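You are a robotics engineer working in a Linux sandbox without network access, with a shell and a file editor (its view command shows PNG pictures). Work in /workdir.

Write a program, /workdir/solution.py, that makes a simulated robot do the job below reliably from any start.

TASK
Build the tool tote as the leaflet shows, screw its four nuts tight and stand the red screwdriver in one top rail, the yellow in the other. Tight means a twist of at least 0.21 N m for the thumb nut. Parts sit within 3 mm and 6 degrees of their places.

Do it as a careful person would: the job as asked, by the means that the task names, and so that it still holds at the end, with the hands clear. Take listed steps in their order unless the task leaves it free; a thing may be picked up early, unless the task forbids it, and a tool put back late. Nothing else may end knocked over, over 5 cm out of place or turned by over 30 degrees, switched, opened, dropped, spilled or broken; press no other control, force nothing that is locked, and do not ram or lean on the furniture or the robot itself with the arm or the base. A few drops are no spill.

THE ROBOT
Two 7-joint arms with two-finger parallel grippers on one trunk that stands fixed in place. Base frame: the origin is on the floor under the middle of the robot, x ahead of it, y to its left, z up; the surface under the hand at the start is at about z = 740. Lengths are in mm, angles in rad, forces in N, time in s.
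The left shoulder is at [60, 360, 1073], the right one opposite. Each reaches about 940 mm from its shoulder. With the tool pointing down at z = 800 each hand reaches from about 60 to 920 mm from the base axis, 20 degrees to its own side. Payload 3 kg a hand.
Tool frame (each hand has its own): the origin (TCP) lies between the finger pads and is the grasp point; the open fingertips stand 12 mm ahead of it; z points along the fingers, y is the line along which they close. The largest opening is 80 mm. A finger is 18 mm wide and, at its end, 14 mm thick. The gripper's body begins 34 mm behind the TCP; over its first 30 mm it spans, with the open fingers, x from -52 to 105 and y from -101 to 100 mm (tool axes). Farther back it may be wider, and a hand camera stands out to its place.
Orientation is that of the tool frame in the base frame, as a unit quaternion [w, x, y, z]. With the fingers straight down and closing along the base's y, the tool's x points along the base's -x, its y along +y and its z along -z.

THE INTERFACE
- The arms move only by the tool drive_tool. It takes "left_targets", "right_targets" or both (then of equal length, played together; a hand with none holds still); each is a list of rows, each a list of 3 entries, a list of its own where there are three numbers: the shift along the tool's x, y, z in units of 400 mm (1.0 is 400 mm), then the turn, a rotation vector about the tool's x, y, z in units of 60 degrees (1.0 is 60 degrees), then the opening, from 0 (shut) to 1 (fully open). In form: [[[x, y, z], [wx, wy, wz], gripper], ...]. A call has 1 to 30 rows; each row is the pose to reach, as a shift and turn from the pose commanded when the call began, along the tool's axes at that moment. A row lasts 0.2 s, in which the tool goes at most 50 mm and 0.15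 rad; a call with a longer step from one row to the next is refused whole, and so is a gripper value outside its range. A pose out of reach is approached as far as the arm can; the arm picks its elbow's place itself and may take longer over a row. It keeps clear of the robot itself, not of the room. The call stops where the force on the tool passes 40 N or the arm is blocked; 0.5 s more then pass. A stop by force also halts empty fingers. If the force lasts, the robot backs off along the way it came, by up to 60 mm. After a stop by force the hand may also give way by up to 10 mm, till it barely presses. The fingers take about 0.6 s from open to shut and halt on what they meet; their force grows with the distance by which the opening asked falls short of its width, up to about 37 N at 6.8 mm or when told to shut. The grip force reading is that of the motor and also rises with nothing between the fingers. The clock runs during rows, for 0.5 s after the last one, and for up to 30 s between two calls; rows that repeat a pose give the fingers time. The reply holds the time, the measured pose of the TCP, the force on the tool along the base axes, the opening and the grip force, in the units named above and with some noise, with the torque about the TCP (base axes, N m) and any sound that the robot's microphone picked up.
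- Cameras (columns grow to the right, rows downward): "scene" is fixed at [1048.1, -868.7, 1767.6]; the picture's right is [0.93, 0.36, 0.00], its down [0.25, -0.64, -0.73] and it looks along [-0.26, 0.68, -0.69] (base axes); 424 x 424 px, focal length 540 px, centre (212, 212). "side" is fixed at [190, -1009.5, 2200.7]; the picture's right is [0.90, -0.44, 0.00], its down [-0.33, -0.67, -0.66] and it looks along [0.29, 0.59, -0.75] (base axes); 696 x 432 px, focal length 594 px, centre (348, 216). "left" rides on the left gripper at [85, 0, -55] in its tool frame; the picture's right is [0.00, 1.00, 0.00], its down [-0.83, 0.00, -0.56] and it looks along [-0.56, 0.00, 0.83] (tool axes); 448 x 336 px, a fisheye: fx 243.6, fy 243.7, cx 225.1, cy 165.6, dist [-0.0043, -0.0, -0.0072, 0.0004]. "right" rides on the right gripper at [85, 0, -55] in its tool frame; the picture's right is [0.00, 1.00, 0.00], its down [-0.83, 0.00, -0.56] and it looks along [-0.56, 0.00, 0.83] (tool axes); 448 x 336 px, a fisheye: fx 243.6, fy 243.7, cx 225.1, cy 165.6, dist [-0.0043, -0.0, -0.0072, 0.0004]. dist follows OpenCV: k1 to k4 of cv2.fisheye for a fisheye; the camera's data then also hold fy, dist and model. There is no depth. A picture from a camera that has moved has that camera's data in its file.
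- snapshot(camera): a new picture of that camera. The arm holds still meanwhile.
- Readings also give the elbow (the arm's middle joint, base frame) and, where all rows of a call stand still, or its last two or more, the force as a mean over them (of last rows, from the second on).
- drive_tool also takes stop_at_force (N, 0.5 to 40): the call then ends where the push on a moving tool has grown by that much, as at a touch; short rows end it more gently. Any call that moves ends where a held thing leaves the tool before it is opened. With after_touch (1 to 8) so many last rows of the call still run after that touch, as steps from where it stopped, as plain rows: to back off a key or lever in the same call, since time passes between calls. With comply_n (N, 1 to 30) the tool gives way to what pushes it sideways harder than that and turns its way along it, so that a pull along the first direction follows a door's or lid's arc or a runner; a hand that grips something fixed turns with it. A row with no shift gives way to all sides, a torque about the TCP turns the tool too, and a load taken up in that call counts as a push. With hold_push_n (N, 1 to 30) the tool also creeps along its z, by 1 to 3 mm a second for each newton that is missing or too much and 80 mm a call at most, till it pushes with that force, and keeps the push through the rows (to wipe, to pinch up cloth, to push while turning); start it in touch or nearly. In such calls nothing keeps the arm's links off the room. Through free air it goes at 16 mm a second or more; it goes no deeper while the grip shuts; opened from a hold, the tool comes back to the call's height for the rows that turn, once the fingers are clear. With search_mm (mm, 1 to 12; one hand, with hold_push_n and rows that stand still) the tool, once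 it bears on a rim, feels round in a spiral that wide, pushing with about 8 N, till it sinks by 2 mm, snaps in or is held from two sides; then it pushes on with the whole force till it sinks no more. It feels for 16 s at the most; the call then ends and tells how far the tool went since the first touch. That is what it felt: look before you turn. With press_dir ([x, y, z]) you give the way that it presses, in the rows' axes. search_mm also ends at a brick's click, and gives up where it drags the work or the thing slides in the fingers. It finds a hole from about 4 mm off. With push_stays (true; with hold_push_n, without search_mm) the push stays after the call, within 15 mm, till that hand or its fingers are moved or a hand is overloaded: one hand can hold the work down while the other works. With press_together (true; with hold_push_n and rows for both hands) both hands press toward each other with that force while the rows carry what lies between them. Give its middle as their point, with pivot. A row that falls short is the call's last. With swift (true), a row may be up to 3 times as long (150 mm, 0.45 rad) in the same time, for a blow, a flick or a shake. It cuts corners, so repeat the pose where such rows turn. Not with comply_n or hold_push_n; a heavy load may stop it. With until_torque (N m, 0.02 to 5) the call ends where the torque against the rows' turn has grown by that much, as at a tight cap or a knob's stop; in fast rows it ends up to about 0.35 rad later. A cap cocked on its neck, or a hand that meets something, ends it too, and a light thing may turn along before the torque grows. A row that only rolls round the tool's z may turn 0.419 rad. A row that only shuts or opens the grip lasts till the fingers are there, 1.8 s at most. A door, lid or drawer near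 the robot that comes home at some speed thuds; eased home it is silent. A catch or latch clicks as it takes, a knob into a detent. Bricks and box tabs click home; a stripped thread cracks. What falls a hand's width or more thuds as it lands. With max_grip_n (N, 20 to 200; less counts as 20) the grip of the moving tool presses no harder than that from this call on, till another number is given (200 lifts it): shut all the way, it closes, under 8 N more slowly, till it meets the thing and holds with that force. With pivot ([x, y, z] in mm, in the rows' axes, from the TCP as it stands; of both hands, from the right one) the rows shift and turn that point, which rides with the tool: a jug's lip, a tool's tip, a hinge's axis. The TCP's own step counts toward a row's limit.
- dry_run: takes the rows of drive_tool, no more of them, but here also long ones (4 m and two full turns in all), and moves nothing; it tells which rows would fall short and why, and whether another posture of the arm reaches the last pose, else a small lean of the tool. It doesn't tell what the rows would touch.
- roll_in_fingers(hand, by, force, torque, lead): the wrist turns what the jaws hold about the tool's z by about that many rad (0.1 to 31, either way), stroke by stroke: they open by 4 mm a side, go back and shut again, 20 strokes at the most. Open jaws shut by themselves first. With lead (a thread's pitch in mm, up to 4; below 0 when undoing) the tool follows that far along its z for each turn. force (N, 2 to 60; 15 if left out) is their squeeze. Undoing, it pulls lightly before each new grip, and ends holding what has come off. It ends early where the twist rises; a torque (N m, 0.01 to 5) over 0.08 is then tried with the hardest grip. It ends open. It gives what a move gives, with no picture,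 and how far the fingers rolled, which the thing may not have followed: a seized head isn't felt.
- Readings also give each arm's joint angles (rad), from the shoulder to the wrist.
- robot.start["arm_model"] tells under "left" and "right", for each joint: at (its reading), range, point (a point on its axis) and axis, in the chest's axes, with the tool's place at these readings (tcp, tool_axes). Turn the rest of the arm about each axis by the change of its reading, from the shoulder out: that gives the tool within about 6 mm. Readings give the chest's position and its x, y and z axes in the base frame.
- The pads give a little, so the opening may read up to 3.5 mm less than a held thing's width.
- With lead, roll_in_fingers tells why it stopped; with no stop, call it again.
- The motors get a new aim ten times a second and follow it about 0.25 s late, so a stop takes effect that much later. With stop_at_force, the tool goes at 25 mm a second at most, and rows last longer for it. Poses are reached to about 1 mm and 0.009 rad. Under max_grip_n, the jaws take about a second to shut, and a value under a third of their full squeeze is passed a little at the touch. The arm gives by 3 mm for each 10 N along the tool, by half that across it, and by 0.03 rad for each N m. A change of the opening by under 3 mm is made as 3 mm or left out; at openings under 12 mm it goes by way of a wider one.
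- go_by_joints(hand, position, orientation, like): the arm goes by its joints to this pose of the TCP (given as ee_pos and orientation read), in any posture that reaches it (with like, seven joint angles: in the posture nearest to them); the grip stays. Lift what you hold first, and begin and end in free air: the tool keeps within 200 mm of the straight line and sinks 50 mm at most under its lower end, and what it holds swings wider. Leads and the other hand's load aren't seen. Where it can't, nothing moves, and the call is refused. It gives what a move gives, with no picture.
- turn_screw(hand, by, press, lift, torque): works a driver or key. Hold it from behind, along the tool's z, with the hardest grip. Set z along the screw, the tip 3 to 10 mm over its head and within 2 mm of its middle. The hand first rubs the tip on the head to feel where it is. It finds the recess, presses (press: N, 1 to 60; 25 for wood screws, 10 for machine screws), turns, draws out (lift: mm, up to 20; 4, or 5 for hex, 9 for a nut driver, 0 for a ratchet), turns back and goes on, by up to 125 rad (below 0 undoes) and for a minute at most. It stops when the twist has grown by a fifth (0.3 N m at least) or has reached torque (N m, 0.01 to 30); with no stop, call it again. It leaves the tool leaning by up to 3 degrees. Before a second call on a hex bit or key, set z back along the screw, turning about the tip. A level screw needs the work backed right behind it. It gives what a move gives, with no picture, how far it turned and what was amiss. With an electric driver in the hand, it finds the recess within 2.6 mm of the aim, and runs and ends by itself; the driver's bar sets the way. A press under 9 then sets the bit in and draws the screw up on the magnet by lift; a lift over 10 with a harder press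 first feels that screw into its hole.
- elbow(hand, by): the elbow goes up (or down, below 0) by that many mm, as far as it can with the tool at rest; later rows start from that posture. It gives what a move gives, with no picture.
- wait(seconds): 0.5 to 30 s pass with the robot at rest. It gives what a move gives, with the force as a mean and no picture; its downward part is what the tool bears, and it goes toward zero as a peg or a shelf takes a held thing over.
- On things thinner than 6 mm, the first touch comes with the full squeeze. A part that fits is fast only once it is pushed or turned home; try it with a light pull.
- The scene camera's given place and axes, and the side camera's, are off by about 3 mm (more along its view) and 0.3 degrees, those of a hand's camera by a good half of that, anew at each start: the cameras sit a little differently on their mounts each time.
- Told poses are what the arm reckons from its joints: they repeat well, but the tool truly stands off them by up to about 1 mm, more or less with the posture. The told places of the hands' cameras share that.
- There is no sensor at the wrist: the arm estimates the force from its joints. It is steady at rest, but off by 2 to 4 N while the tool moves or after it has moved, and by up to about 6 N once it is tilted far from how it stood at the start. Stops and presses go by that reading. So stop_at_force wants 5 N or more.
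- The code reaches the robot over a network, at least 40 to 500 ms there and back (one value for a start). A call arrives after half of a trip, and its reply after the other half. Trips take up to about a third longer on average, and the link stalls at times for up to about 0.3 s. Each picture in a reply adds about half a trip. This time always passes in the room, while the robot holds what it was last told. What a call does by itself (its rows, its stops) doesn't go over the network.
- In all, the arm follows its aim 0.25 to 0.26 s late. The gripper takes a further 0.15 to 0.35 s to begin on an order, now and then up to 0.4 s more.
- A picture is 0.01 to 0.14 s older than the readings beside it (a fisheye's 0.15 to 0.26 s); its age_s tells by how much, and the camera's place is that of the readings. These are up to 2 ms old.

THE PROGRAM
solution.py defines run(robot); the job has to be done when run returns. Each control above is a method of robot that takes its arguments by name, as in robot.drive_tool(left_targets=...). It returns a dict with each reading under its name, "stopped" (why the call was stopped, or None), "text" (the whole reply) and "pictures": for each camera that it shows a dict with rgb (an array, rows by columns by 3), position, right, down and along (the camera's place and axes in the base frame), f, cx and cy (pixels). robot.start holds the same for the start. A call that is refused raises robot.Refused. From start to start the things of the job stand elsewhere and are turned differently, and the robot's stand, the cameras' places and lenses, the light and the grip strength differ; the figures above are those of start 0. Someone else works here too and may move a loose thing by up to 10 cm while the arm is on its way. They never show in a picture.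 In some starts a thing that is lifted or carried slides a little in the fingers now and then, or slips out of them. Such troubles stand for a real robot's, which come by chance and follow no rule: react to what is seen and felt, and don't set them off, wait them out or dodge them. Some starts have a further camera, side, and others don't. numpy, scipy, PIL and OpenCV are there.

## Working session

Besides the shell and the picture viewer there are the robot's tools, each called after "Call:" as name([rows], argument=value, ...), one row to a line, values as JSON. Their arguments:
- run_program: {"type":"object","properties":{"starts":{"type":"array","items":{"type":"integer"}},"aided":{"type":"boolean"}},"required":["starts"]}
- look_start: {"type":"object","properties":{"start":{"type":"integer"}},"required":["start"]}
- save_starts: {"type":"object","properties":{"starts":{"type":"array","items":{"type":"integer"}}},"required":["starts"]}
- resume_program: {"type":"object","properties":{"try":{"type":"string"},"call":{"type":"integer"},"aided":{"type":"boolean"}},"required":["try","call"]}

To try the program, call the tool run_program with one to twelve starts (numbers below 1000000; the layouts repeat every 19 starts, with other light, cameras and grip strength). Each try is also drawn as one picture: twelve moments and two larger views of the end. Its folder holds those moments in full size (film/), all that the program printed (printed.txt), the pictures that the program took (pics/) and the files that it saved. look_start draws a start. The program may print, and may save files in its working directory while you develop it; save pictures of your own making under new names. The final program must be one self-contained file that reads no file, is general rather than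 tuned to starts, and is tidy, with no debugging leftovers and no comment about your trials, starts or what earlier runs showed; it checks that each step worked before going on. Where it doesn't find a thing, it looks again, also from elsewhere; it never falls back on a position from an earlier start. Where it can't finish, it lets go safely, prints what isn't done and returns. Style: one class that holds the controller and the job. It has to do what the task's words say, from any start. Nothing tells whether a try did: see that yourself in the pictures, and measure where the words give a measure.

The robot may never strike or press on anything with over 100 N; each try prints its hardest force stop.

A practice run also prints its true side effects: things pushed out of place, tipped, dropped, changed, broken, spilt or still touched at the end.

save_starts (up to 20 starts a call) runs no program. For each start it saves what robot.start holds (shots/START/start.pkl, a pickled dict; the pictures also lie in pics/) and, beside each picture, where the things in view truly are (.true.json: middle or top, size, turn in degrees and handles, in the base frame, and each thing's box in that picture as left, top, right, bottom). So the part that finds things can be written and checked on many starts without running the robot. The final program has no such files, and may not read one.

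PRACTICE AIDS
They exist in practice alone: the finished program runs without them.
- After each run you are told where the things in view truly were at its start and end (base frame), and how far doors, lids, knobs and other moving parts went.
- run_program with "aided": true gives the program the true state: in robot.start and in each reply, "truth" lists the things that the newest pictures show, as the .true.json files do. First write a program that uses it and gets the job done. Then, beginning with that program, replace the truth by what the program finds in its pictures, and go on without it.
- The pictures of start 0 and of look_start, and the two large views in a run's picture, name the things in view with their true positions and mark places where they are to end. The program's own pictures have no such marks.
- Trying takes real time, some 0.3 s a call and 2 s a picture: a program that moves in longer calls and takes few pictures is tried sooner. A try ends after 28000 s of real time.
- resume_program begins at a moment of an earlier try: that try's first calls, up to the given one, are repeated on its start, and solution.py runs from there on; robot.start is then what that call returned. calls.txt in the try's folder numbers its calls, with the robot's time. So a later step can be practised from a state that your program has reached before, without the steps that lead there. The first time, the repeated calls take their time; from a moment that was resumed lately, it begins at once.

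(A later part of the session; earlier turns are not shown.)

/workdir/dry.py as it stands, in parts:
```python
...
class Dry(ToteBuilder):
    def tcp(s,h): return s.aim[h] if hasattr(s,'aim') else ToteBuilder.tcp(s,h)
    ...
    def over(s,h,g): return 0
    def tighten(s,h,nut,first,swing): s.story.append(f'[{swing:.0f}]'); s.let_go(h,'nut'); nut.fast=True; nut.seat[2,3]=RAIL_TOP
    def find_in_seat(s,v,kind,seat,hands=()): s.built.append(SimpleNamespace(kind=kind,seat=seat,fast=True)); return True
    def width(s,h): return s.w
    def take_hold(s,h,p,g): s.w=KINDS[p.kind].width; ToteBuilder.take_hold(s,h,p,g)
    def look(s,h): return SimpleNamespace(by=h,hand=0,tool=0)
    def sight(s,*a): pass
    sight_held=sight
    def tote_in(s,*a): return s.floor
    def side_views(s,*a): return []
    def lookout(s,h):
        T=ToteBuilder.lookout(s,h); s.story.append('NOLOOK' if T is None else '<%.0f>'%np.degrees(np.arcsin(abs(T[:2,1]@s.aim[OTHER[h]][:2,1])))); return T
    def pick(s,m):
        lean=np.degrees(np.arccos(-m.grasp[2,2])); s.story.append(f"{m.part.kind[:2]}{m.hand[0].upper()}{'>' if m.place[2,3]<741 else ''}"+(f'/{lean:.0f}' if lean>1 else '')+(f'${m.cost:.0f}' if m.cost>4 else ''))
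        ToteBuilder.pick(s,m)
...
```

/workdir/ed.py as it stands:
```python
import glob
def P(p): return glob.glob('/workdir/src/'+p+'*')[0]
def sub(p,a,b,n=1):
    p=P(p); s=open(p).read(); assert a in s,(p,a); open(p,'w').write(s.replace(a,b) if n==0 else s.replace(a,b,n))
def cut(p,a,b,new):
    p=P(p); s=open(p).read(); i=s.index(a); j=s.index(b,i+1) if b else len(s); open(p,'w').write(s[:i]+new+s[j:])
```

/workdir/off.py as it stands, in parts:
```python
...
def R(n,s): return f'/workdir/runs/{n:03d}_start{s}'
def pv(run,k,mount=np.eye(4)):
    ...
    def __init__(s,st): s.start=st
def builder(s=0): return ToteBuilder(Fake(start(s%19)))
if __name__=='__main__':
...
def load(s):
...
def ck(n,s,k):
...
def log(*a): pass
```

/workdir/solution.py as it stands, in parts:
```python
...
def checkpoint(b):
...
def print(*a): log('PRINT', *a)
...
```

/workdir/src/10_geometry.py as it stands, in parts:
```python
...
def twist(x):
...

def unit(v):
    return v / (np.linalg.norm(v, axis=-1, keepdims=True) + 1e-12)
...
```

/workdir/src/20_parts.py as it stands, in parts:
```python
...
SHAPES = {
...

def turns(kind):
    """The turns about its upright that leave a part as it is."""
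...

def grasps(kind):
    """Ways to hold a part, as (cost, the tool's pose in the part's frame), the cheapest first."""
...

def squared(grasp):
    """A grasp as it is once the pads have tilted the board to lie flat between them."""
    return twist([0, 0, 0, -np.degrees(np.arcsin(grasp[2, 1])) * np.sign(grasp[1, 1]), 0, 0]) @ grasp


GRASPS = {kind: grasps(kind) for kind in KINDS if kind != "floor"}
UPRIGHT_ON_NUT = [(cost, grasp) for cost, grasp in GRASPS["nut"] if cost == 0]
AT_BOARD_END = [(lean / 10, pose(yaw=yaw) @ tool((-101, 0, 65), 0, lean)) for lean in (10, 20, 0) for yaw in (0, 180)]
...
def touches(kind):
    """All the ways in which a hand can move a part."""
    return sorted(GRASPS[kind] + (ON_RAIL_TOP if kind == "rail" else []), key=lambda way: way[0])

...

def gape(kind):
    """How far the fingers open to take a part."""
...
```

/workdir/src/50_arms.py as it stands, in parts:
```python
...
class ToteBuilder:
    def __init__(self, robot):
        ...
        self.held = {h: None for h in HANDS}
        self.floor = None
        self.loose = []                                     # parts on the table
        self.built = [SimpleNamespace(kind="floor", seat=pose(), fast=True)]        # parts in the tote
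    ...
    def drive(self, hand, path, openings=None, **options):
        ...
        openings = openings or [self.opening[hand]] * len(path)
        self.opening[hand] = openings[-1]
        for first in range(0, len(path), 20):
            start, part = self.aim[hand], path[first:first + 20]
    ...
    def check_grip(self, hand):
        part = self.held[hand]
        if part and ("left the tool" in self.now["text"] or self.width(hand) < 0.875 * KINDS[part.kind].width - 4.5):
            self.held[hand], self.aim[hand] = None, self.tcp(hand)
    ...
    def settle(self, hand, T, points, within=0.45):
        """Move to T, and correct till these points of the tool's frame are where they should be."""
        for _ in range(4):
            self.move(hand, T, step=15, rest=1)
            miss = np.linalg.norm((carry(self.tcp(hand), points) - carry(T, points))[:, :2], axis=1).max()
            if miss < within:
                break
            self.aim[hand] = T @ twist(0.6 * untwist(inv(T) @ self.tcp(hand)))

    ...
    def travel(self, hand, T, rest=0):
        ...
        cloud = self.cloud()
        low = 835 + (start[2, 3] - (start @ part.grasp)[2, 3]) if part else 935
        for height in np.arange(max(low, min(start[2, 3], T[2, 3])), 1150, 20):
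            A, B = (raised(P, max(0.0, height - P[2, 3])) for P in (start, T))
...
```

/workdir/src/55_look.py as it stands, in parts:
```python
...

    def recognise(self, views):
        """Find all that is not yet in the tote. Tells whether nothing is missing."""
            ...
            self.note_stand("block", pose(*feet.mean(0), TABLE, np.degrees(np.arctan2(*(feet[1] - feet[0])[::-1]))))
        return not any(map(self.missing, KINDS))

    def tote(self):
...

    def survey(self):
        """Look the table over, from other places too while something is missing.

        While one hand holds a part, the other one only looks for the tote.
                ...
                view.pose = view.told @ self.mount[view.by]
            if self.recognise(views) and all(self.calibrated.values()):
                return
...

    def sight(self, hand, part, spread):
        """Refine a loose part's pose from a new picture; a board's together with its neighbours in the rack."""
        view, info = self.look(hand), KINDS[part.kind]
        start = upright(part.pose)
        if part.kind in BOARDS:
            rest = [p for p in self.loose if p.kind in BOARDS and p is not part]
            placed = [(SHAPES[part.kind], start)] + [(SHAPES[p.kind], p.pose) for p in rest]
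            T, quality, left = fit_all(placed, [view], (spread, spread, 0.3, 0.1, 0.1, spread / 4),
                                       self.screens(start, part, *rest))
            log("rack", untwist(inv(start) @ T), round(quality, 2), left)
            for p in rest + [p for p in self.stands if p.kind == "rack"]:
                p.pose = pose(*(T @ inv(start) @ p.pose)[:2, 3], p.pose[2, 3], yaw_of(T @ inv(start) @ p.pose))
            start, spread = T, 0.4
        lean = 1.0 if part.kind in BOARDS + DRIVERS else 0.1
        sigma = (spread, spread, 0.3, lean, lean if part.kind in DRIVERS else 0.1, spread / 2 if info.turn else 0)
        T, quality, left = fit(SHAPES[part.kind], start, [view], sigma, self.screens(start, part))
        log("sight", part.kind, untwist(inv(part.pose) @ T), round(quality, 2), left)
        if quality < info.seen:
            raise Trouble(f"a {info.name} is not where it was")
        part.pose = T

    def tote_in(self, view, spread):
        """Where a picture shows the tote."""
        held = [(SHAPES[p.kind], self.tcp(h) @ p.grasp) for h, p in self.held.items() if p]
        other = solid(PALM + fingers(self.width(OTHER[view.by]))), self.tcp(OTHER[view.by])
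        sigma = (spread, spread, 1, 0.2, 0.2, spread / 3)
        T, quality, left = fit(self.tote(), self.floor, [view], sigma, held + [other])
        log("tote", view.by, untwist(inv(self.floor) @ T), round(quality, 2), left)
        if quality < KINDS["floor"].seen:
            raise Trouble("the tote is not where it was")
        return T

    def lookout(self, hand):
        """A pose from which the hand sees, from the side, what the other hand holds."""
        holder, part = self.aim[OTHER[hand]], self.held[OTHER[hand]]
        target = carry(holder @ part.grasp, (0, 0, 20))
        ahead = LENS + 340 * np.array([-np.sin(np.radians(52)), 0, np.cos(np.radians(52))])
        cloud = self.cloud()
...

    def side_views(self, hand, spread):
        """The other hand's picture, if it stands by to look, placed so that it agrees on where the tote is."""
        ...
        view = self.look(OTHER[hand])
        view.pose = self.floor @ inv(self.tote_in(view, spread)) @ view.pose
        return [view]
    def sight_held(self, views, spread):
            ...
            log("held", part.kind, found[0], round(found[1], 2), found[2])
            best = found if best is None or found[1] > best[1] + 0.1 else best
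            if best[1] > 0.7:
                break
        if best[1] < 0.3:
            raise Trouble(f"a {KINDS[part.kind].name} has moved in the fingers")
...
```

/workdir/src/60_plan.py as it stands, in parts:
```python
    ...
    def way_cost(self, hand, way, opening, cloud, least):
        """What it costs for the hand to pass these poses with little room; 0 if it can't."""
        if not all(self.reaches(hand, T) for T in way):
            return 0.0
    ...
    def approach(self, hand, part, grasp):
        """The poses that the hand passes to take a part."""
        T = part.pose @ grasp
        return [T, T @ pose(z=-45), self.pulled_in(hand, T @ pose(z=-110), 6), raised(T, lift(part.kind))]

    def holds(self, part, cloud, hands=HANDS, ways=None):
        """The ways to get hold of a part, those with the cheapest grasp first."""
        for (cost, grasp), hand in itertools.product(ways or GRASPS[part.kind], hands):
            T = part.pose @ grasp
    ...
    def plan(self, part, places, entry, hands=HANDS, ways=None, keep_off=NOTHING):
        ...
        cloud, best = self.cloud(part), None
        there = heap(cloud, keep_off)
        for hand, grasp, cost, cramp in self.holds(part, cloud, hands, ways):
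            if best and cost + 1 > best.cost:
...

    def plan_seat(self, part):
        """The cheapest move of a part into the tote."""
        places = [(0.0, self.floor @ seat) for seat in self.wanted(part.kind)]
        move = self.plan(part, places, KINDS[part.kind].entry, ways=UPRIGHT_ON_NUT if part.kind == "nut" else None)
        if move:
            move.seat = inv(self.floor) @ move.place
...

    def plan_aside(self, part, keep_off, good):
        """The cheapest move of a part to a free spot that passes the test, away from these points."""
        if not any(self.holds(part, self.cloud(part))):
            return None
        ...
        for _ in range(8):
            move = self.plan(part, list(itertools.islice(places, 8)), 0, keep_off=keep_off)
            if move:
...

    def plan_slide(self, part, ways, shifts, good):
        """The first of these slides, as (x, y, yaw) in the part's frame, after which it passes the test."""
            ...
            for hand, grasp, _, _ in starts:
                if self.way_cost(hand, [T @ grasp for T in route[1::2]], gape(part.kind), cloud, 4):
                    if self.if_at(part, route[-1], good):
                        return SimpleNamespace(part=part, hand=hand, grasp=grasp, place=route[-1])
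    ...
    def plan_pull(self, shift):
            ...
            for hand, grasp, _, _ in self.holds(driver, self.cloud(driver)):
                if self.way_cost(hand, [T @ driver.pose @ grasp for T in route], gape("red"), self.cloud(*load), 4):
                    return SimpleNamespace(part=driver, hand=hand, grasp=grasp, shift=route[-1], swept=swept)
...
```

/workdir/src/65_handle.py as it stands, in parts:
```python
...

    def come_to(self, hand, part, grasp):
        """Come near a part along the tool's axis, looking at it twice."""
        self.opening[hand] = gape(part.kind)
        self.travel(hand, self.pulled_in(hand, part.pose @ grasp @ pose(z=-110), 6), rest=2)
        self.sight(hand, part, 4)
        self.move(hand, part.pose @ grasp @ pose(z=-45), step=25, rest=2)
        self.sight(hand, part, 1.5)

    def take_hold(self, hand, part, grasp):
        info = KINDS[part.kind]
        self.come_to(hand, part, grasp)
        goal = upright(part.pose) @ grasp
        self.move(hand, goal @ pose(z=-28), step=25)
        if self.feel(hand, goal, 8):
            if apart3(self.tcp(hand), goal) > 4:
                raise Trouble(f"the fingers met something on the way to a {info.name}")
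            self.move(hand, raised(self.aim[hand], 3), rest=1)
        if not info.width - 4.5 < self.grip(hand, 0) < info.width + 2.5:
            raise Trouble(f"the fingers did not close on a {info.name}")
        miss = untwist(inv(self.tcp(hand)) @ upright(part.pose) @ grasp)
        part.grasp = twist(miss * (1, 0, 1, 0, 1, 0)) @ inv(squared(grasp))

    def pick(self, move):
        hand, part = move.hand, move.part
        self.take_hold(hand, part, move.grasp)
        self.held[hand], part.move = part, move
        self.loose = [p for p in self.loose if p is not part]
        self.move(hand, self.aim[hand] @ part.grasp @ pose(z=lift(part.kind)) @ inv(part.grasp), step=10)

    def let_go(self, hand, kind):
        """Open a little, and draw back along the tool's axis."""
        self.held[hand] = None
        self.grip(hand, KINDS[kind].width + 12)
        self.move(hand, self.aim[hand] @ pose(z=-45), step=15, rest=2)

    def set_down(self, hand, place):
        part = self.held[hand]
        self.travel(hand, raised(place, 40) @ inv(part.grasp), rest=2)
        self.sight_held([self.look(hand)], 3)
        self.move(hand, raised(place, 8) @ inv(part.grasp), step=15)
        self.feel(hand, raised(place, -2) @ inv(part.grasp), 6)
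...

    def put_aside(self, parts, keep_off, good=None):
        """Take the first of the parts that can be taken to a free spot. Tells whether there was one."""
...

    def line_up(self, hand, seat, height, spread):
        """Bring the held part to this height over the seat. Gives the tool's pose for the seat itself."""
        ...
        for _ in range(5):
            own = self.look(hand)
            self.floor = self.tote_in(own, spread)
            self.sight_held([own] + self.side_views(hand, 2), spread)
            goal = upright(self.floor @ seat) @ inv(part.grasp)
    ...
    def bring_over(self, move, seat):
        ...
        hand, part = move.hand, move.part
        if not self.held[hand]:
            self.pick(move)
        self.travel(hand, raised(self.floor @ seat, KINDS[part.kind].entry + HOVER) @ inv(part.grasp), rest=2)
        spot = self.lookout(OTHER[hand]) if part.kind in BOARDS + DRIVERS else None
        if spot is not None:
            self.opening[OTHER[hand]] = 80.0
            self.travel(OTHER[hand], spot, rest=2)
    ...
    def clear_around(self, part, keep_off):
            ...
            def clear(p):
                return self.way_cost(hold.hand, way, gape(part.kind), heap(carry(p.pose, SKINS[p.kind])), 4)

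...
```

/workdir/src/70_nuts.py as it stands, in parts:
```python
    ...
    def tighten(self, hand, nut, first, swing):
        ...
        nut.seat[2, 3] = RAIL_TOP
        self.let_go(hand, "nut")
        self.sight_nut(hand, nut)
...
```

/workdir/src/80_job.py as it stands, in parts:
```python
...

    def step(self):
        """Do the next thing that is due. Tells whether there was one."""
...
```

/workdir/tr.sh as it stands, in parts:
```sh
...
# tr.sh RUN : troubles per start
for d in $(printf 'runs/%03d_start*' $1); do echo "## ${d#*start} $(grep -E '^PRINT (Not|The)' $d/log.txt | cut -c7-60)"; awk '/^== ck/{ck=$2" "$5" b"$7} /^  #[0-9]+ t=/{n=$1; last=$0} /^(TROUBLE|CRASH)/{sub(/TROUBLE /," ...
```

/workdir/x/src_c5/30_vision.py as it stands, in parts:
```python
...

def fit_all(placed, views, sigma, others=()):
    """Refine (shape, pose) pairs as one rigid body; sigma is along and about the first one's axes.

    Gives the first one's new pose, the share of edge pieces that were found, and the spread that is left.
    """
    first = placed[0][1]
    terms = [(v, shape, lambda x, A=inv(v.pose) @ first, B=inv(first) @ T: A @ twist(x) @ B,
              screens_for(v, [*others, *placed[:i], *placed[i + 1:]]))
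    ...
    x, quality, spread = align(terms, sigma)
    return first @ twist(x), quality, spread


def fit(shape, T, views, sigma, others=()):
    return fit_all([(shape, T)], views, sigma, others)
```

View /workdir/v/a.png

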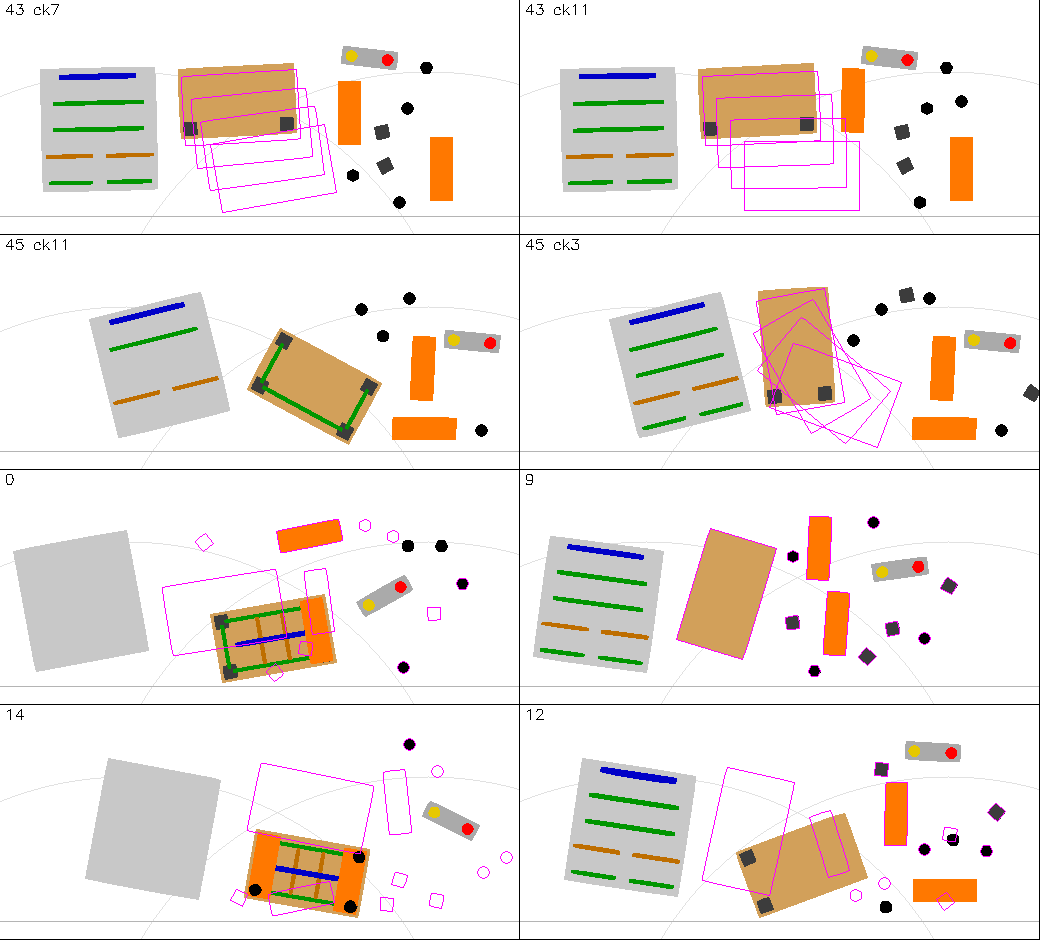

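```bash
cd /workdir
python - <<'E'
from ed import *
# ---------- geometry
sub('10','''def unit(v)''','''def fallen(T):
    return tilt_of(T) > 7


def stance(T):
    """A part's pose without the slight lean that it has in a slot or that a picture gives it."""
    return T if fallen(T) else upright(T)


def unit(v)''')
# ---------- parts
cut('20','def grasps(kind)','def squared','''def fingertips(T, opening):
    """The height of the lowest corner of the fingers."""
    return T[2, 3] + 12 * T[2, 2] - 9 * abs(T[2, 0]) - (opening / 2 + 14) * abs(T[2, 1])


def hand_shape(opening):
    return solid(list(RIG.boxes) + fingers(opening), rounds=RIG.rounds)


def grasps(kind):
    """Ways to hold a part, as (cost, the tool's pose in the part's frame), the cheapest first."""
    holds = {"post": [(0, 66)], "long": [(-45, 62), (-60, 62)], "short": [(0, 62), (-20, 62), (-30, 62)],
             "divider": [(-22, 65.5), (22, 65.5), (-33, 65.5)], "handle": [(-20, 140), (-45, 140), (45, 140)],
             "rail": [(-45, 15), (-60, 15), (60, 15)], "nut": [(0, NUT_GRIP)]}.get(kind, [(0, 113)])
    tilts = (0, 2, -2, 4, -4, 6, -6, 8, -8) if kind == "handle" else (0,)
    found = []
    for (rank, (x, z)), lean, tilt in itertools.product(enumerate(holds), range(-55, 56, 5), tilts):
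        grasp = tool((x, 0, max(z, tip_depth(lean) + 3)), 0, lean)
        if distance(RIG, carry(inv(grasp), SKINS[kind])).min() > 3:
            cost = rank + abs(lean) / (5 if lean > 0 else 4) + abs(tilt)
            found += [(cost, twist([0, 0, 0, tilt, 0, 0]) @ pose(yaw=yaw) @ grasp)
                      for yaw in range(0, 360, min(KINDS[kind].turn, 180) or 15)]
    return sorted(found, key=lambda g: g[0])


def side_grasps(kind):
    """Ways to hold a part that has fallen over, leaving room for the other hand to take it the right way."""
    if kind in BOARDS:
        places = {"long": (20, 45, 70), "short": (38,), "divider": (38,), "handle": ()}[kind]
        return [(abs(lean) / 10, pose(yaw=yaw) @ twist([0, 0, KINDS[kind].level / 2, roll, 0, 0]) @
                 tool((-x, 0, tip_depth(lean) - 1.8), 0, lean))
                for lean in (0, 15, -15, 30) for x in places for roll in (90, -90) for yaw in (0, 180)]
    heights = {"post": (22, 34, 10), "nut": ((NUT_HUB + NUT_H) / 2,), "rail": ()}.get(kind, (88, 63))
    leans = (180, 165, 150, 135, 105, 90, 75) if kind == "nut" else (90, 75, 105, 60, 120)
    return [(rank / 2 + back / 5, pose(yaw=yaw) @ tool((0, 0, z), 0, side * lean) @ pose(z=-back))
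            for rank, lean in enumerate(leans) for back in ((3, 9.5) if kind == "nut" else (2.5,)) for z in heights
            for side in (1, -1) for yaw in range(0, 360, KINDS[kind].turn or 15)]


def span(kind, grasp):
    """How thick the part is between the fingers."""
    return KINDS[kind].level if kind in BOARDS and abs(grasp[2, 1]) > 0.7 else KINDS[kind].width


''')
sub('20','''    return twist([0, 0, 0, -np.degrees(np.arcsin(grasp[2, 1])) * np.sign(grasp[1, 1]), 0, 0]) @ grasp
''','''    tilt = np.degrees(np.arcsin(grasp[2, 1])) * np.sign(grasp[1, 1]) if abs(grasp[2, 1]) < 0.2 else 0.0
    return twist([0, 0, 0, -tilt, 0, 0]) @ grasp
''')
sub('20','''UPRIGHT_ON_NUT =''','''SIDE_GRASPS = {kind: side_grasps(kind) for kind in GRASPS}
UPRIGHT_ON_NUT =''')
cut('20','def gape(kind)',None,'''def gape(kind, grasp):
    """How far the fingers open to take a part."""
    return min(80.0, span(kind, grasp) + (52.0 if kind == "handle" else 22.0))

''')
sub('20','''def turns(kind):''','''def flipped(kind, T):
    """The part turned upside down where it is."""
    return T @ twist([0, 0, SKINS[kind][:, 2].max(), 0, 180, 0])


def alike(kind, T):
    """The poses that put a part in the same place, the most upright first."""
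    both = kind in ("post", "short", "long", "rail")
    return sorted([T, flipped(kind, T)] if both else [T], key=tilt_of)


def rests(kind):
    """The ways in which a part can lie on the table, each with a boxy shape that lies so."""
    shape, found = SHAPES[kind], []
    boxes = [*shape.boxes, *(box(-max(r), max(r), -max(r), max(r), z0, z1) for _, _, z0, z1, *r in shape.rounds)]
    for turn in {"post": [(0, 0), (0, 90)], "rail": [(0, 0), (90, 0)], "nut": [(0, 0), (0, 180), (0, 90)]}.get(
            kind, [(90, 0)] if kind in BOARDS else [(0, 90)]):
        T = twist([0, 0, 0, *turn, 0]).round()
        points = carry(T, SKINS[kind])
        T = pose(*-(points.min(0) + points.max(0))[:2] / 2, -points[:, 2].min()) @ T
        found.append((T, shape if turn in ((0, 0), (0, 180)) else solid(np.sort(carry(T, boxes), 1), 7)))
    return found


def turns(kind):''')
# ---------- vision
sub('30','''def fit_all(placed, views, sigma, others=()):
    """Refine (shape, pose) pairs as one rigid body; sigma is along and about the first one's axes.
''','''def fit_all(placed, views, sigma, others=(), frame=None):
    """Refine (shape, pose) pairs as one rigid body; sigma is along and about the frame's axes, or the first one's.
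''')
sub('30','''    first = placed[0][1]
    terms = [(v, shape, lambda x, A=inv(v.pose) @ first, B=inv(first) @ T: A @ twist(x) @ B,''','''    frame = placed[0][1] if frame is None else frame
    terms = [(v, shape, lambda x, A=inv(v.pose) @ frame, B=inv(frame) @ T: A @ twist(x) @ B,''')
sub('30','return first @ twist(x), quality, spread','return frame @ twist(x) @ inv(frame) @ placed[0][1], quality, spread')
sub('30','''def fit(shape, T, views, sigma, others=()):
    return fit_all([(shape, T)], views, sigma, others)
''','''def fit(shape, T, views, sigma, others=(), frame=None):
    return fit_all([(shape, T)], views, sigma, others, frame)


def middle_of(kind, T):
    """A level frame in the middle of a part."""
    return pose(*carry(T, (0, 0, SKINS[kind][:, 2].max() / 2)))
''')
# ---------- arms
sub('50','self.width(hand) < 0.875 * KINDS[part.kind].width - 4.5','self.width(hand) < 0.875 * part.span - 4.5')
sub('50','''        low = 835 + (start[2, 3] - (start @ part.grasp)[2, 3]) if part else 935
''','''        low = 835 + start[2, 3] - carry(start @ part.grasp, SKINS[part.kind])[:, 2].min() if part else 935
''')
sub('50','''        """Move to T, and correct till these points of the tool's frame are where they should be."""
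        for _ in range(4):
            self.move(hand, T, step=15, rest=1)
''','''        """Move to T, and correct till these points of the tool's frame are where they should be."""
        for _ in range(4):
            before = self.now[hand + "_wrist_force"][2]
            self.move(hand, T, step=15, rest=1)
            if self.now[hand + "_wrist_force"][2] > before + 9:
                raise Trouble("a part met the tote too early")
''')
sub('50','''        self.opening[hand] = openings[-1]
''','''        self.opening[hand], self.busy = openings[-1], hand
''')
sub('50','''        self.floor = None
''','''        self.busy = None                                    # the hand that moved last
        self.floor = None
''')
# ---------- look
cut('55','    def sight(self','    def tote_in','''    def sight(self, hand, part, spread):
        """Refine a loose part's pose from a new picture; a board's together with its neighbours in the rack."""
        view, info = self.look(hand), KINDS[part.kind]
        start, least = stance(part.pose), info.seen
        screens = self.screens(start, part) + [self.hand_at(OTHER[hand])]
        if fallen(start):
            T, quality, left = fit(SHAPES[part.kind], start, [view], (spread, spread, 0.7, 1, 1, spread / 2), screens,
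                                   middle_of(part.kind, start))
            least -= 0.08
        else:
            if part.kind in BOARDS:
                start, spread, least = self.sight_rack(view, part, spread), 0.4, least - 0.08
            lean = 1.0 if part.kind in BOARDS + DRIVERS else 0.1
            sigma = (spread, spread, 0.3, lean, lean if part.kind in DRIVERS else 0.1, spread / 2 if info.turn else 0)
            T, quality, left = fit(SHAPES[part.kind], start, [view], sigma, screens)
        log("sight", part.kind, untwist(inv(part.pose) @ T), round(quality, 2), left)
        if quality < least:
            raise Trouble(f"a {info.name} is not where it was")
        part.pose = T

    def sight_rack(self, view, board, spread):
        """Where a picture shows a board, taken as one with the others that stand near it."""
        start = upright(board.pose)
        rest = [p for p in self.loose if p.kind in BOARDS and p is not board and apart(p.pose, start) < 330
                and p.pose[2, 3] < TABLE + 9 > start[2, 3] and not fallen(p.pose)]
        placed = [(SHAPES[board.kind], start)] + [(SHAPES[p.kind], p.pose) for p in rest]
        T, quality, left = fit_all(placed, [view], (spread, spread, 0.3, 0.1, 0.1, spread / 4),
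                                   self.screens(start, board, *rest))
        log("rack", untwist(inv(start) @ T), round(quality, 2), left)
        for p in rest + [p for p in self.stands if p.kind == "rack" and start[2, 3] < TABLE + 9]:
            p.pose = pose(*(T @ inv(start) @ p.pose)[:2, 3], p.pose[2, 3], yaw_of(T @ inv(start) @ p.pose))
        return T

    def hand_at(self, hand):
        return solid(PALM + fingers(self.width(hand))), self.tcp(hand)

''')
sub('55','''    def tote_in(self, view, spread):
        """Where a picture shows the tote."""
        held = [(SHAPES[p.kind], self.tcp(h) @ p.grasp) for h, p in self.held.items() if p]
        other = solid(PALM + fingers(self.width(OTHER[view.by]))), self.tcp(OTHER[view.by])
        sigma = (spread, spread, 1, 0.2, 0.2, spread / 3)
        T, quality, left = fit(self.tote(), self.floor, [view], sigma, held + [other])
''','''    def tote_in(self, view, spread, others=()):
        """Where a picture shows the tote."""
        held = [(SHAPES[p.kind], self.tcp(h) @ p.grasp) for h, p in self.held.items() if p]
        sigma = (spread, spread, 1, 0.2, 0.2, spread / 3)
        T, quality, left = fit(self.tote(), self.floor, [view], sigma, [*held, *others, self.hand_at(OTHER[view.by])])
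''')
sub('55','def side_views(self, hand, spread):','def side_views(self, hand, spread, others=()):')
sub('55','inv(self.tote_in(view, spread))','inv(self.tote_in(view, spread, others))')
sub('55','''            best = found if best is None or found[1] > best[1] + 0.1 else best
            if best[1] > 0.7:
                break
''','''            shown = sum(len(seen_edges(v, shape, place(found[0]), screens)) for v, shape, place, screens in terms)
            if best is None or (found[1] > best[1] + 0.1 and shown > 0.7 * best[2]):
                best = found[0], found[1], shown
            if best[1] > 0.6:
                break
''')
sub('55','''    def recognise(self, views):''','''    def fit_fallen(self, views, kind, T, spread):
        """Fit a part that may lie anyhow. A pose that is mostly hidden, or inside another thing, rates 0."""
        screens, near = self.screens(T), nearest_views(views, kind, T, 4)
        T, quality, _ = fit(SHAPES[kind], T, near, np.array([1, 1, 1, 2, 2, 1.5]) * spread, screens, middle_of(kind, T))
        points = carry(T, SKINS[kind])
        core = points + 3.5 * unit(points.mean(0) - points)
        inside = sum((distance(shape, carry(inv(P), core)) == 0).mean() for shape, P in screens)
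        shown = [len(seen_edges(v, SHAPES[kind], inv(v.pose) @ T, screens_for(v, screens))) for v in near]
        sound = inside < 0.08 and points[:, 2].min() > TABLE - 4 and sum(shown) > 0.4 * len(SHAPES[kind].edges)
        return T, quality * sound

    def fallen_poses(self, views, kind, area):
        """The likeliest (pose, quality) pairs for a part that lies flat or askew on the table or on something."""
        starts, fits = [], []
        for (rest, shape), foot in itertools.product(rests(kind), (0, 9, 19) + ((RIM,) if len(self.built) > 6 else ())):
            top = skin(shape, 7)[:, 2].max()
            info = KINDS[kind]._replace(foot=foot, level=top, turn=180 if shape.boxes.size else 0)
            starts += [(score, foot, T, rest) for score, T in candidates(views, shape, info, area, 5)]
        for _, foot, T, rest in sorted(starts, key=lambda s: -s[0])[:24]:
            ends = (0, 180) if len(alike(kind, T)) == 1 or kind == "rail" else (0,)
            slopes = [(0, 0)] + ([(0, 13), (0, -13), (16, 0), (-16, 0)] if foot else [])
            for end, slope in itertools.product(ends, slopes):
                fits.append(self.fit_fallen(views, kind, T @ twist([0, 0, 0, *slope, 0]) @ pose(yaw=end) @ rest, 3.5))
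        fits = [self.fit_fallen(views, kind, T, 2) for T, _ in sorted(fits, key=lambda f: -f[1])[:8]]
        return sorted(fits, key=lambda f: -f[1])

    def find_fallen(self, views, kind, area):
        """Look for a part that has fallen, and make sure of it from close by."""
        tried = []
        for T, quality in self.fallen_poses(views, kind, area):
            spot = middle_of(kind, T)
            if quality < 0.6 * KINDS[kind].seen or len(tried) == 3 or any(apart(spot, P) < 25 for P in tried):
                continue
            tried.append(spot)
            hand = min(HANDS, key=lambda h: apart(spot, pose(*self.shoulder[h])))
            close = [self.look_from(hand, self.viewpoint(hand, spot[:3, 3], turn)) for turn in (-50, 50)]
            ways = [T] + ([flipped(kind, T)] if len(alike(kind, T)) == 1 else [])
            T, quality = max((self.fit_fallen(close + views, kind, P, s) for P in ways for s in (1, 3)), key=lambda f: f[1])
            log("fallen", kind, untwist(T), round(quality, 2))
            if quality > KINDS[kind].seen:
                self.loose.append(SimpleNamespace(kind=kind, pose=alike(kind, T)[0]))
                return

    def viewpoint(self, hand, spot, turn):
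        """A tool pose from which the camera sees a spot from as near as is safe."""
        cloud, yaw = self.cloud(), self.bearing(hand, spot) + turn
        poses = [self.pulled_in(hand, pose(*spot[:2], z, yaw) @ tool((10, 0, 0)), 8) for z in range(860, 1001, 20)]
        return next((T for T in poses if T[2, 3] > spot[2] + 100 and self.room(hand, T, 80, cloud) > 20), poses[-1])

    def recognise(self, views, area):''')
sub('55','''        return not any(map(self.missing, KINDS))
''','''        for kind in filter(self.missing, KINDS):
            self.find_fallen(views, kind, area)
        return not any(map(self.missing, KINDS))
''')
sub('55','''    def survey(self):
        """Look the table over, from other places too while something is missing.
''','''    def survey(self, suspect):
        """Look the table over, from other places too while something is missing; for that, near the suspect place first.
''')
sub('55','''            if self.recognise(views) and''','''            area = WORKTOP if shift or suspect is None else [(c - 220, c + 220) for c in suspect[:2, 3]]
            if self.recognise(views, area) and''')
# ---------- plan
sub('60','if not all(self.reaches(hand, T) for T in way):','if not all(T[2, 2] < -0.5 and self.reaches(hand, T) for T in way):')
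sub('60','''        T = part.pose @ grasp
        return [T, T @ pose(z=-45)''','''        T = stance(part.pose) @ grasp
        return [T, T @ pose(z=-45)''')
cut('60','''        for (cost, grasp), hand in itertools.product(ways''','        there = heap','''        for (cost, grasp), hand in itertools.product(GRASPS[part.kind] if ways is None else ways, hands):
            T, opening = stance(part.pose) @ grasp, gape(part.kind, grasp)
            tight = T[2, 2] < -0.5 and fingertips(T, opening) > TABLE + 0.5 and self.reaches(hand, T) and \\
                self.way_cost(hand, self.approach(hand, part, grasp), opening, cloud, 4)
            if tight:
                yield Hold(hand, grasp, cost, tight + abs(T[1, 3] - self.shoulder[hand][1]) / 1000)

    def plan(self, part, places, entry, hold=None, ways=None, keep_off=NOTHING):
        """The cheapest move of a part, with this hold or any, to one of the (cost, pose) places from that height down."""
        cloud, best = self.cloud(part), None
''')
sub('60','in self.holds(part, cloud, hands, ways):','in [hold] if hold else self.holds(part, cloud, ways=ways):')
sub('60','''    def plan_seat(self, part):''','''    def plan_seat(self, part, hold=None):''')
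sub('60','''        move = self.plan(part, places, KINDS[part.kind].entry, ways=UPRIGHT_ON_NUT if part.kind == "nut" else None)
''','''        if part.kind == "nut" and hold and hold.grasp[2, 2] > -0.995:
            return None
        move = self.plan(part, places, KINDS[part.kind].entry, hold, UPRIGHT_ON_NUT if part.kind == "nut" else None)
''')
sub('60','def plan_aside(self, part, keep_off, good):','def plan_aside(self, part, keep_off, good, hold=None):')
sub('60','        if not any(self.holds(part, self.cloud(part))):','        if not (hold or any(self.holds(part, self.cloud(part)))):')
sub('60','list(itertools.islice(places, 8)), 0, keep_off=keep_off)','list(itertools.islice(places, 8)), 0, hold, keep_off=keep_off)')
sub('60','gape(part.kind), cloud, 4):\n                    if self.if_at','gape(part.kind, grasp), cloud, 4):\n                    if self.if_at')
sub('60','gape("red")','gape("red", grasp)')
sub('60','''    def plan_slide(self''','''    def plan_hand_over(self, giver, good):
        """Where the part in one hand is to be held, and how the other one takes it so that the test is passed."""
        part, taker, cloud = self.held[giver], OTHER[giver], self.cloud()
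        given, body = inv(part.grasp), hand_shape(min(80.0, part.span + 12))
        taking = skin(hand_shape(KINDS[part.kind].width + 22), 8)
        for turn, (_, grasp) in sorted(itertools.product(alike(part.kind, pose()), GRASPS[part.kind]), key=lambda g: g[1][0]):
            taken = turn @ grasp
            down, across = given[:3, 2] + taken[:3, 2], SIDE[giver] * (taken[:3, 2] - given[:3, 2])
            if given[:3, 2] @ taken[:3, 2] > 0.3 or min(distance(body, carry(inv(given) @ taken @ shift, taking)).min()
                                                        for shift in (pose(), pose(z=-20))) < 4:
                continue
            level = np.eye(4)
            down = down if np.linalg.norm(down) > 0.1 else given[:3, 0]
            level[:3, :3] = Rotation.align_vectors([(0, 1, 0), -UP], [unit(across), unit(down)])[0].as_matrix()
            level = level @ pose(*-given[:3, 3])
            for z, y, x, pitch in itertools.product((930, 980, 1030), (0, -90, 90), (600, 550), (0, -30, 30, -60, 60)):
                place = twist([x, y, z, 0, pitch, 0]) @ level
                ways = [(giver, place @ given), (giver, place @ given @ pose(z=-60)),
                        (taker, place @ taken), (taker, place @ taken @ pose(z=-110))]
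                if all(self.reaches(hand, T, 20) and self.room(hand, T, 80, cloud) > 20 for hand, T in ways):
                    twin = SimpleNamespace(kind=part.kind, pose=place @ turn)
                    if good(twin, Hold(taker, grasp, 0, 0)):
                        return SimpleNamespace(place=place, turn=turn, grasp=grasp)
                    break
        return None

    def plan_slide(self''')
# ---------- handling
cut('65','    def come_to','    def put_aside','''    def come_to(self, hand, part, grasp):
        """Come near a part along the tool's axis, looking at it twice."""
        self.opening[hand] = gape(part.kind, grasp)
        self.travel(hand, self.pulled_in(hand, stance(part.pose) @ grasp @ pose(z=-110), 6), rest=2)
        self.sight(hand, part, 4)
        self.move(hand, self.pulled_in(hand, stance(part.pose) @ grasp @ pose(z=-45), 2), step=25, rest=2)
        self.sight(hand, part, 1.5)

    def take_hold(self, hand, part, grasp):
        name, thick = KINDS[part.kind].name, span(part.kind, grasp)
        self.come_to(hand, part, grasp)
        goal = stance(part.pose) @ grasp
        thin = fingertips(goal, self.opening[hand]) < TABLE + 2.2       # then the table is felt for, to get a hold at all
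        self.move(hand, goal @ pose(z=-28), step=25)
        if self.feel(hand, raised(goal, -4 * thin), 8 - 3 * thin):
            if apart3(self.tcp(hand), goal) > 4.5:
                raise Trouble(f"the fingers met something on the way to a {name}")
            self.aim[hand] = self.aim[hand] if not thin else self.aim[hand]
            self.move(hand, raised(upright_shift(self.aim[hand], self.tcp(hand)), 1.5 if thin else 2.5), rest=1)
        if not thick - 4.5 < self.grip(hand, 0) < thick + 2.5:
            raise Trouble(f"the fingers did not close on a {name}")
        miss = untwist(inv(self.tcp(hand)) @ goal)
        part.grasp, part.span = twist(miss * (1, 0, 1, 0, 1, 0)) @ inv(squared(grasp)), thick

    def pick(self, move):
        hand, part = move.hand, move.part
        self.take_hold(hand, part, move.grasp)
        self.held[hand], part.origin = part, stance(part.pose)
        self.loose = [p for p in self.loose if p is not part]
        self.move(hand, self.pulled_in(hand, raised(self.aim[hand], lift(part.kind)), 1), step=10)

    def let_go(self, hand):
        """Open a little, and draw back along the tool's axis."""
        self.held[hand] = None
        self.grip(hand, min(80.0, self.width(hand) + 12))
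        self.move(hand, self.aim[hand] @ pose(z=-45), step=15, rest=2)

    def set_down(self, hand, place):
        part = self.held[hand]
        self.travel(hand, raised(place, 40) @ inv(part.grasp), rest=2)
        self.sight_held([self.look(hand)], 3)
        self.move(hand, raised(place, 8) @ inv(part.grasp), step=15)
        self.feel(hand, raised(place, -2) @ inv(part.grasp), 6)
        part.pose = place
        self.loose.append(part)
        self.let_go(hand)
        self.sight(hand, part, 2)

    def hand_over(self, giver, plan):
        """Hold a part out, and take it with the other hand."""
        part, taker = self.held[giver], OTHER[giver]
        self.travel(giver, plan.place @ inv(part.grasp), rest=2)
        self.sight_held([self.look(giver)], 3)
        taken = SimpleNamespace(kind=part.kind, pose=self.tcp(giver) @ part.grasp @ plan.turn, origin=part.origin)
        self.take_hold(taker, taken, plan.grasp)
        self.held[taker] = taken
        self.let_go(giver)
        self.move(giver, self.aim[giver] @ pose(z=-50))
        self.travel(giver, self.home(giver))
        self.sight_held([self.look(taker)], 3)

''')
sub('65','''            self.aim[hand] = self.aim[hand] if not thin else self.aim[hand]
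            self.move(hand, raised(upright_shift(self.aim[hand], self.tcp(hand)), 1.5 if thin else 2.5), rest=1)
''','''            self.move(hand, raised(self.aim[hand], self.over(hand, self.aim[hand]) + (1.8 if thin else 2.8)), rest=1)
''')
import re
for f in ('65','70'):
    s=open(P(f)).read(); s=re.sub(r'self\.let_go\(([\w.]+), [^)]*\)',r'self.let_go(\1)',s); open(P(f),'w').write(s)
sub('65','gape(part.kind), heap','gape(part.kind, hold.grasp), heap')
sub('65','''    def line_up(self, hand, seat, height, spread):''','''    def line_up(self, hand, seat, height, spread):''')
sub('65','''            self.floor = self.tote_in(own, spread)
            self.sight_held''','''            seen = self.tote_in(own, spread)
            if part.kind != "rail" or np.linalg.norm(carry(seen, seat[:3, 3]) - carry(self.floor, seat[:3, 3])) > 3:
                self.floor = seen
            self.sight_held''')
sub('65','''        if not self.held[hand]:
            self.pick(move)
''','''        if not self.held[hand]:
            if part.kind == "rail":                         # in the hand it hides its rods, so they are looked at first
                self.opening[hand] = 80.0
                self.floor = self.tote_in(self.look_from(hand, raised(self.floor @ seat, 30) @ move.grasp), 3)
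            self.pick(move)
''')
sub('65','''        own = self.look(hand)
        self.floor = self.tote_in(own, 1.5)
        if not self.find_in_seat([own] + self.side_views(hand, 2), part.kind, move.seat, [(own.hand, own.tool)]):''','''        own, placed = self.look(hand), [(SHAPES[part.kind], self.floor @ move.seat)]
        self.floor = self.tote_in(own, 1.5, placed)
        if not self.find_in_seat([own] + self.side_views(hand, 2, placed), part.kind, move.seat, [self.hand_at(hand)]):''')
# ---------- job
cut('80','    def step(self','    def build','''    def go_on_with(self, hand):
        """Take the part in a hand to its seat or a free spot; by way of the other hand if it is held the wrong way."""
        part, keep_off = self.held[hand], self.kept_free([self.floor])
        part.pose = self.tcp(hand) @ part.grasp

        def onward(part, hold):
            seat = part.kind == self.due() and (self.sited or part.kind == "post") and self.plan_seat(part, hold)
            return seat or part.kind in SMALL and (self.plan_aside(part, keep_off, lambda p: self.handy(p, keep_off), hold)
                                                   or self.plan_aside(part, NOTHING, lambda p: True, hold))

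        move = onward(part, Hold(hand, inv(part.grasp), 0, 0))
        if move and hasattr(move, "seat"):
            (self.set_nut if part.kind == "nut" else self.put_in)(move)
        elif move:
            self.set_down(hand, move.place)
        else:
            plan = self.plan_hand_over(hand, onward)
            if not plan:
                raise Trouble(f"a {KINDS[part.kind].name} is held the wrong way")
            self.hand_over(hand, plan)

    def rescue(self, part):
        """Take up a part that has fallen over, or make room for that. Tells whether anything could be done."""
        keep_off, poses = self.kept_free([self.floor]), alike(part.kind, part.pose)
        for part.pose in poses:
            move = self.plan_aside(part, keep_off, lambda p: self.handy(p, keep_off)) if part.kind in SMALL else \\
                self.plan_seat(part)
            if move and move.cost < 16:
                self.pick(move)
                return True
        for part.pose in poses:
            holds = self.holds(part, self.cloud(part), ways=SIDE_GRASPS[part.kind] + GRASPS[part.kind])
            hold = min(itertools.islice(holds, 12), default=None, key=lambda h: h.cost + h.cramp - (h.hand == "left"))
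            if hold:
                self.pick(SimpleNamespace(part=part, hand=hold.hand, grasp=hold.grasp))
                return True
        return self.clear_around(part, keep_off)

    def step(self):
        """Do the next thing that is due. Tells whether there was one."""
        for hand in filter(self.held.get, HANDS):
            self.go_on_with(hand)
            return True
        for nut in self.built:
            if not nut.fast:
                self.come_to_nut(nut)
                return True
        if any(fallen(part.pose) and self.rescue(part) for part in self.loose):
            return True
        kind = self.due()
        if not kind:
            return False
        parts = [p for p in self.loose if p.kind == kind]
        move = min(filter(None, map(self.plan_seat, parts)), default=None,
                   key=lambda m: m.cost + apart(m.part.pose, SITE) / 200)
        keep_off = self.kept_free([self.floor])
        if len(self.built) > 1 and not self.sited and not (kind == "post" and move and move.cost < 4):
            self.bring_floor()
        elif kind in DRIVERS and self.block_home is not None:
            self.return_block(keep_off)
        elif move:
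            (self.set_nut if kind == "nut" else self.put_in)(move)
        elif not (kind in SMALL and self.put_aside(parts, keep_off, self.plan_seat)
                  or self.make_room(parts, keep_off, self.plan_seat)):
            raise Trouble(f"a {KINDS[kind].name} can't be brought to its place")
        return True

    def take_stock(self):
        """Get the hands clear and find out anew where everything is."""
        suspect = self.aim.get(self.busy)
        if all(self.held.values()):
            self.let_go(self.busy)
        for hand in HANDS:
            self.back_off(hand)
        for hand in filter(self.held.get, HANDS):
            self.travel(hand, self.home(hand))
        self.drag, self.sited = None, self.sited and len(self.wanted("short")) < 2
        self.survey(suspect)

    def leave(self):
        """Put back what is still in a hand, and take the hands away."""
        for hand, part in self.held.items():
            try:
                if part:
                    T = raised(part.origin, 30) @ inv(part.grasp)
                    self.travel(hand, T if self.reaches(hand, T) and T[2, 2] < -0.5 else self.home(hand))
                    self.feel(hand, raised(self.aim[hand], TABLE - self.aim[hand][2, 3]), 6)
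                    self.let_go(hand)
                self.back_off(hand)
                self.travel(hand, self.home(hand))
            except (Trouble, self.robot.Refused) as trouble:
                print(f"While leaving: {trouble}.")

''')
sub('20','''    return sorted(GRASPS[kind] + (ON_RAIL_TOP if kind == "rail" else []), key=lambda way: way[0])''','''    return sorted(GRASPS[kind] + SIDE_GRASPS[kind] + (ON_RAIL_TOP if kind == "rail" else []), key=lambda way: way[0])''')
s=open('x/quick.txt').read().replace('self.let_go(hand, "nut")','self.let_go(hand)'); open('x/quick.txt','w').write(s)
s=open('dry.py').read().replace("s.let_go(h,'nut')","s.let_go(h)").replace("s.w=KINDS[p.kind].width;","s.w=span(p.kind,g);").replace("def side_views(s,*a): return []","def side_views(s,*a): return []\n    def hand_at(s,h): return 0\n    def settle(s,h,T,*a): s.aim[h]=T\n    def hand_over(s,h,pl): s.story.append('HANDOVER'); ToteBuilder.hand_over(s,h,pl)")
s=s.replace("{'>' if m.place[2,3]<741 else ''}\"+(f'/{lean:.0f}' if lean>1 else '')+(f'${m.cost:.0f}' if m.cost>4 else ''))","{'>' if getattr(m,'place',pose())[2,3]<741 else ''}\"+(f'/{lean:.0f}' if lean>1 else '')+(f'${m.cost:.0f}' if getattr(m,'cost',0)>4 else ''))")
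open('dry.py','w').write(s)
E
cat > t.py <<'E'
from off import *
import off
# fallen parts in the stored re-survey pictures
for s,k,kind,first in ((39,2,'post',0),(54,1,'post',0),(41,3,'rail',0)):
    run=R(20,s); L=open(run+'/log.txt').read(); i=L.index('TROUBLE'); import re
    ks=[int(x) for x in re.findall(r'pic (\d+)',L[i:])[:16]]
    at=[float(x) for x in re.findall(r'p=\[([^\]]*)\]',L[:i])[-1].split(',')]
    b=ck(20,s,k); views=[]
    for j in ks:
        cam=pickle.load(open(f'{run}/p{j:03d}.pkl','rb'))[1]; v=pv(run,j,b.mount[cam]); v.by=cam; views.append(v)
    tr=[t for t in views[-1].truth if t['tilt']>8][0]
    near=min([p for p in b.loose if p.kind==kind],key=lambda p:np.hypot(*(p.pose[:2,3]-{39:(605,-75),54:(577,-216),41:(690,-150)}[s]))); b.loose.remove(near) if 0 else None
    b.loose=[p for p in b.loose if p is not near]
    t=time.time(); fits=b.fallen_poses(views,kind,[(c-220,c+220) for c in at[:2]])
    print(s,tr['centre'],tr['tilt'],'%.0fs'%(time.time()-t))
    for T,q in fits[:8:2]+fits[-1:]: print('   ',middle_of(kind,T)[:3,3].round(1),round(tilt_of(T)),round(q,2))
    b.loose.append(SimpleNamespace(kind=kind,pose=alike(kind,fits[0][0])[0])); pickle.dump((b.floor,b.loose,b.stands,b.built),open(f'x/f{s}.pkl','wb'))
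E
python t.py
```

```text
39 [632.0, 193.0, 767.0] 103 11s
    [633.5 191.3 767.9] 101 0.73
    [633.6 191.5 768. ] 101 0.73
    [633.6 191.5 768. ] 101 0.72
    [633.4 191.8 767.9] 100 0.72
    [634.5 193.2 764.9] 93 0.6
54 [646.0, -194.0, 755.0] 90 9s
    [ 645.7 -193.9  755.6] 90 0.71
    [ 645.3 -194.   764.1] 89 0.61
    [ 645.4 -195.   761.3] 89 0.6
    [ 645.6 -194.5  765.5] 87 0.55
    [ 645.3 -193.7  766.4] 91 0.53
41 [661.0, -173.0, 750.0] 11 16s
    [ 660.7 -174.4  750.1] 11 0.85
    [ 660.7 -174.4  750.1] 11 0.85
    [ 660.8 -174.4  750.1] 11 0.85
    [ 660.8 -174.4  750.1] 11 0.84
    [ 660.8 -174.4  750.1] 11 0.84
```

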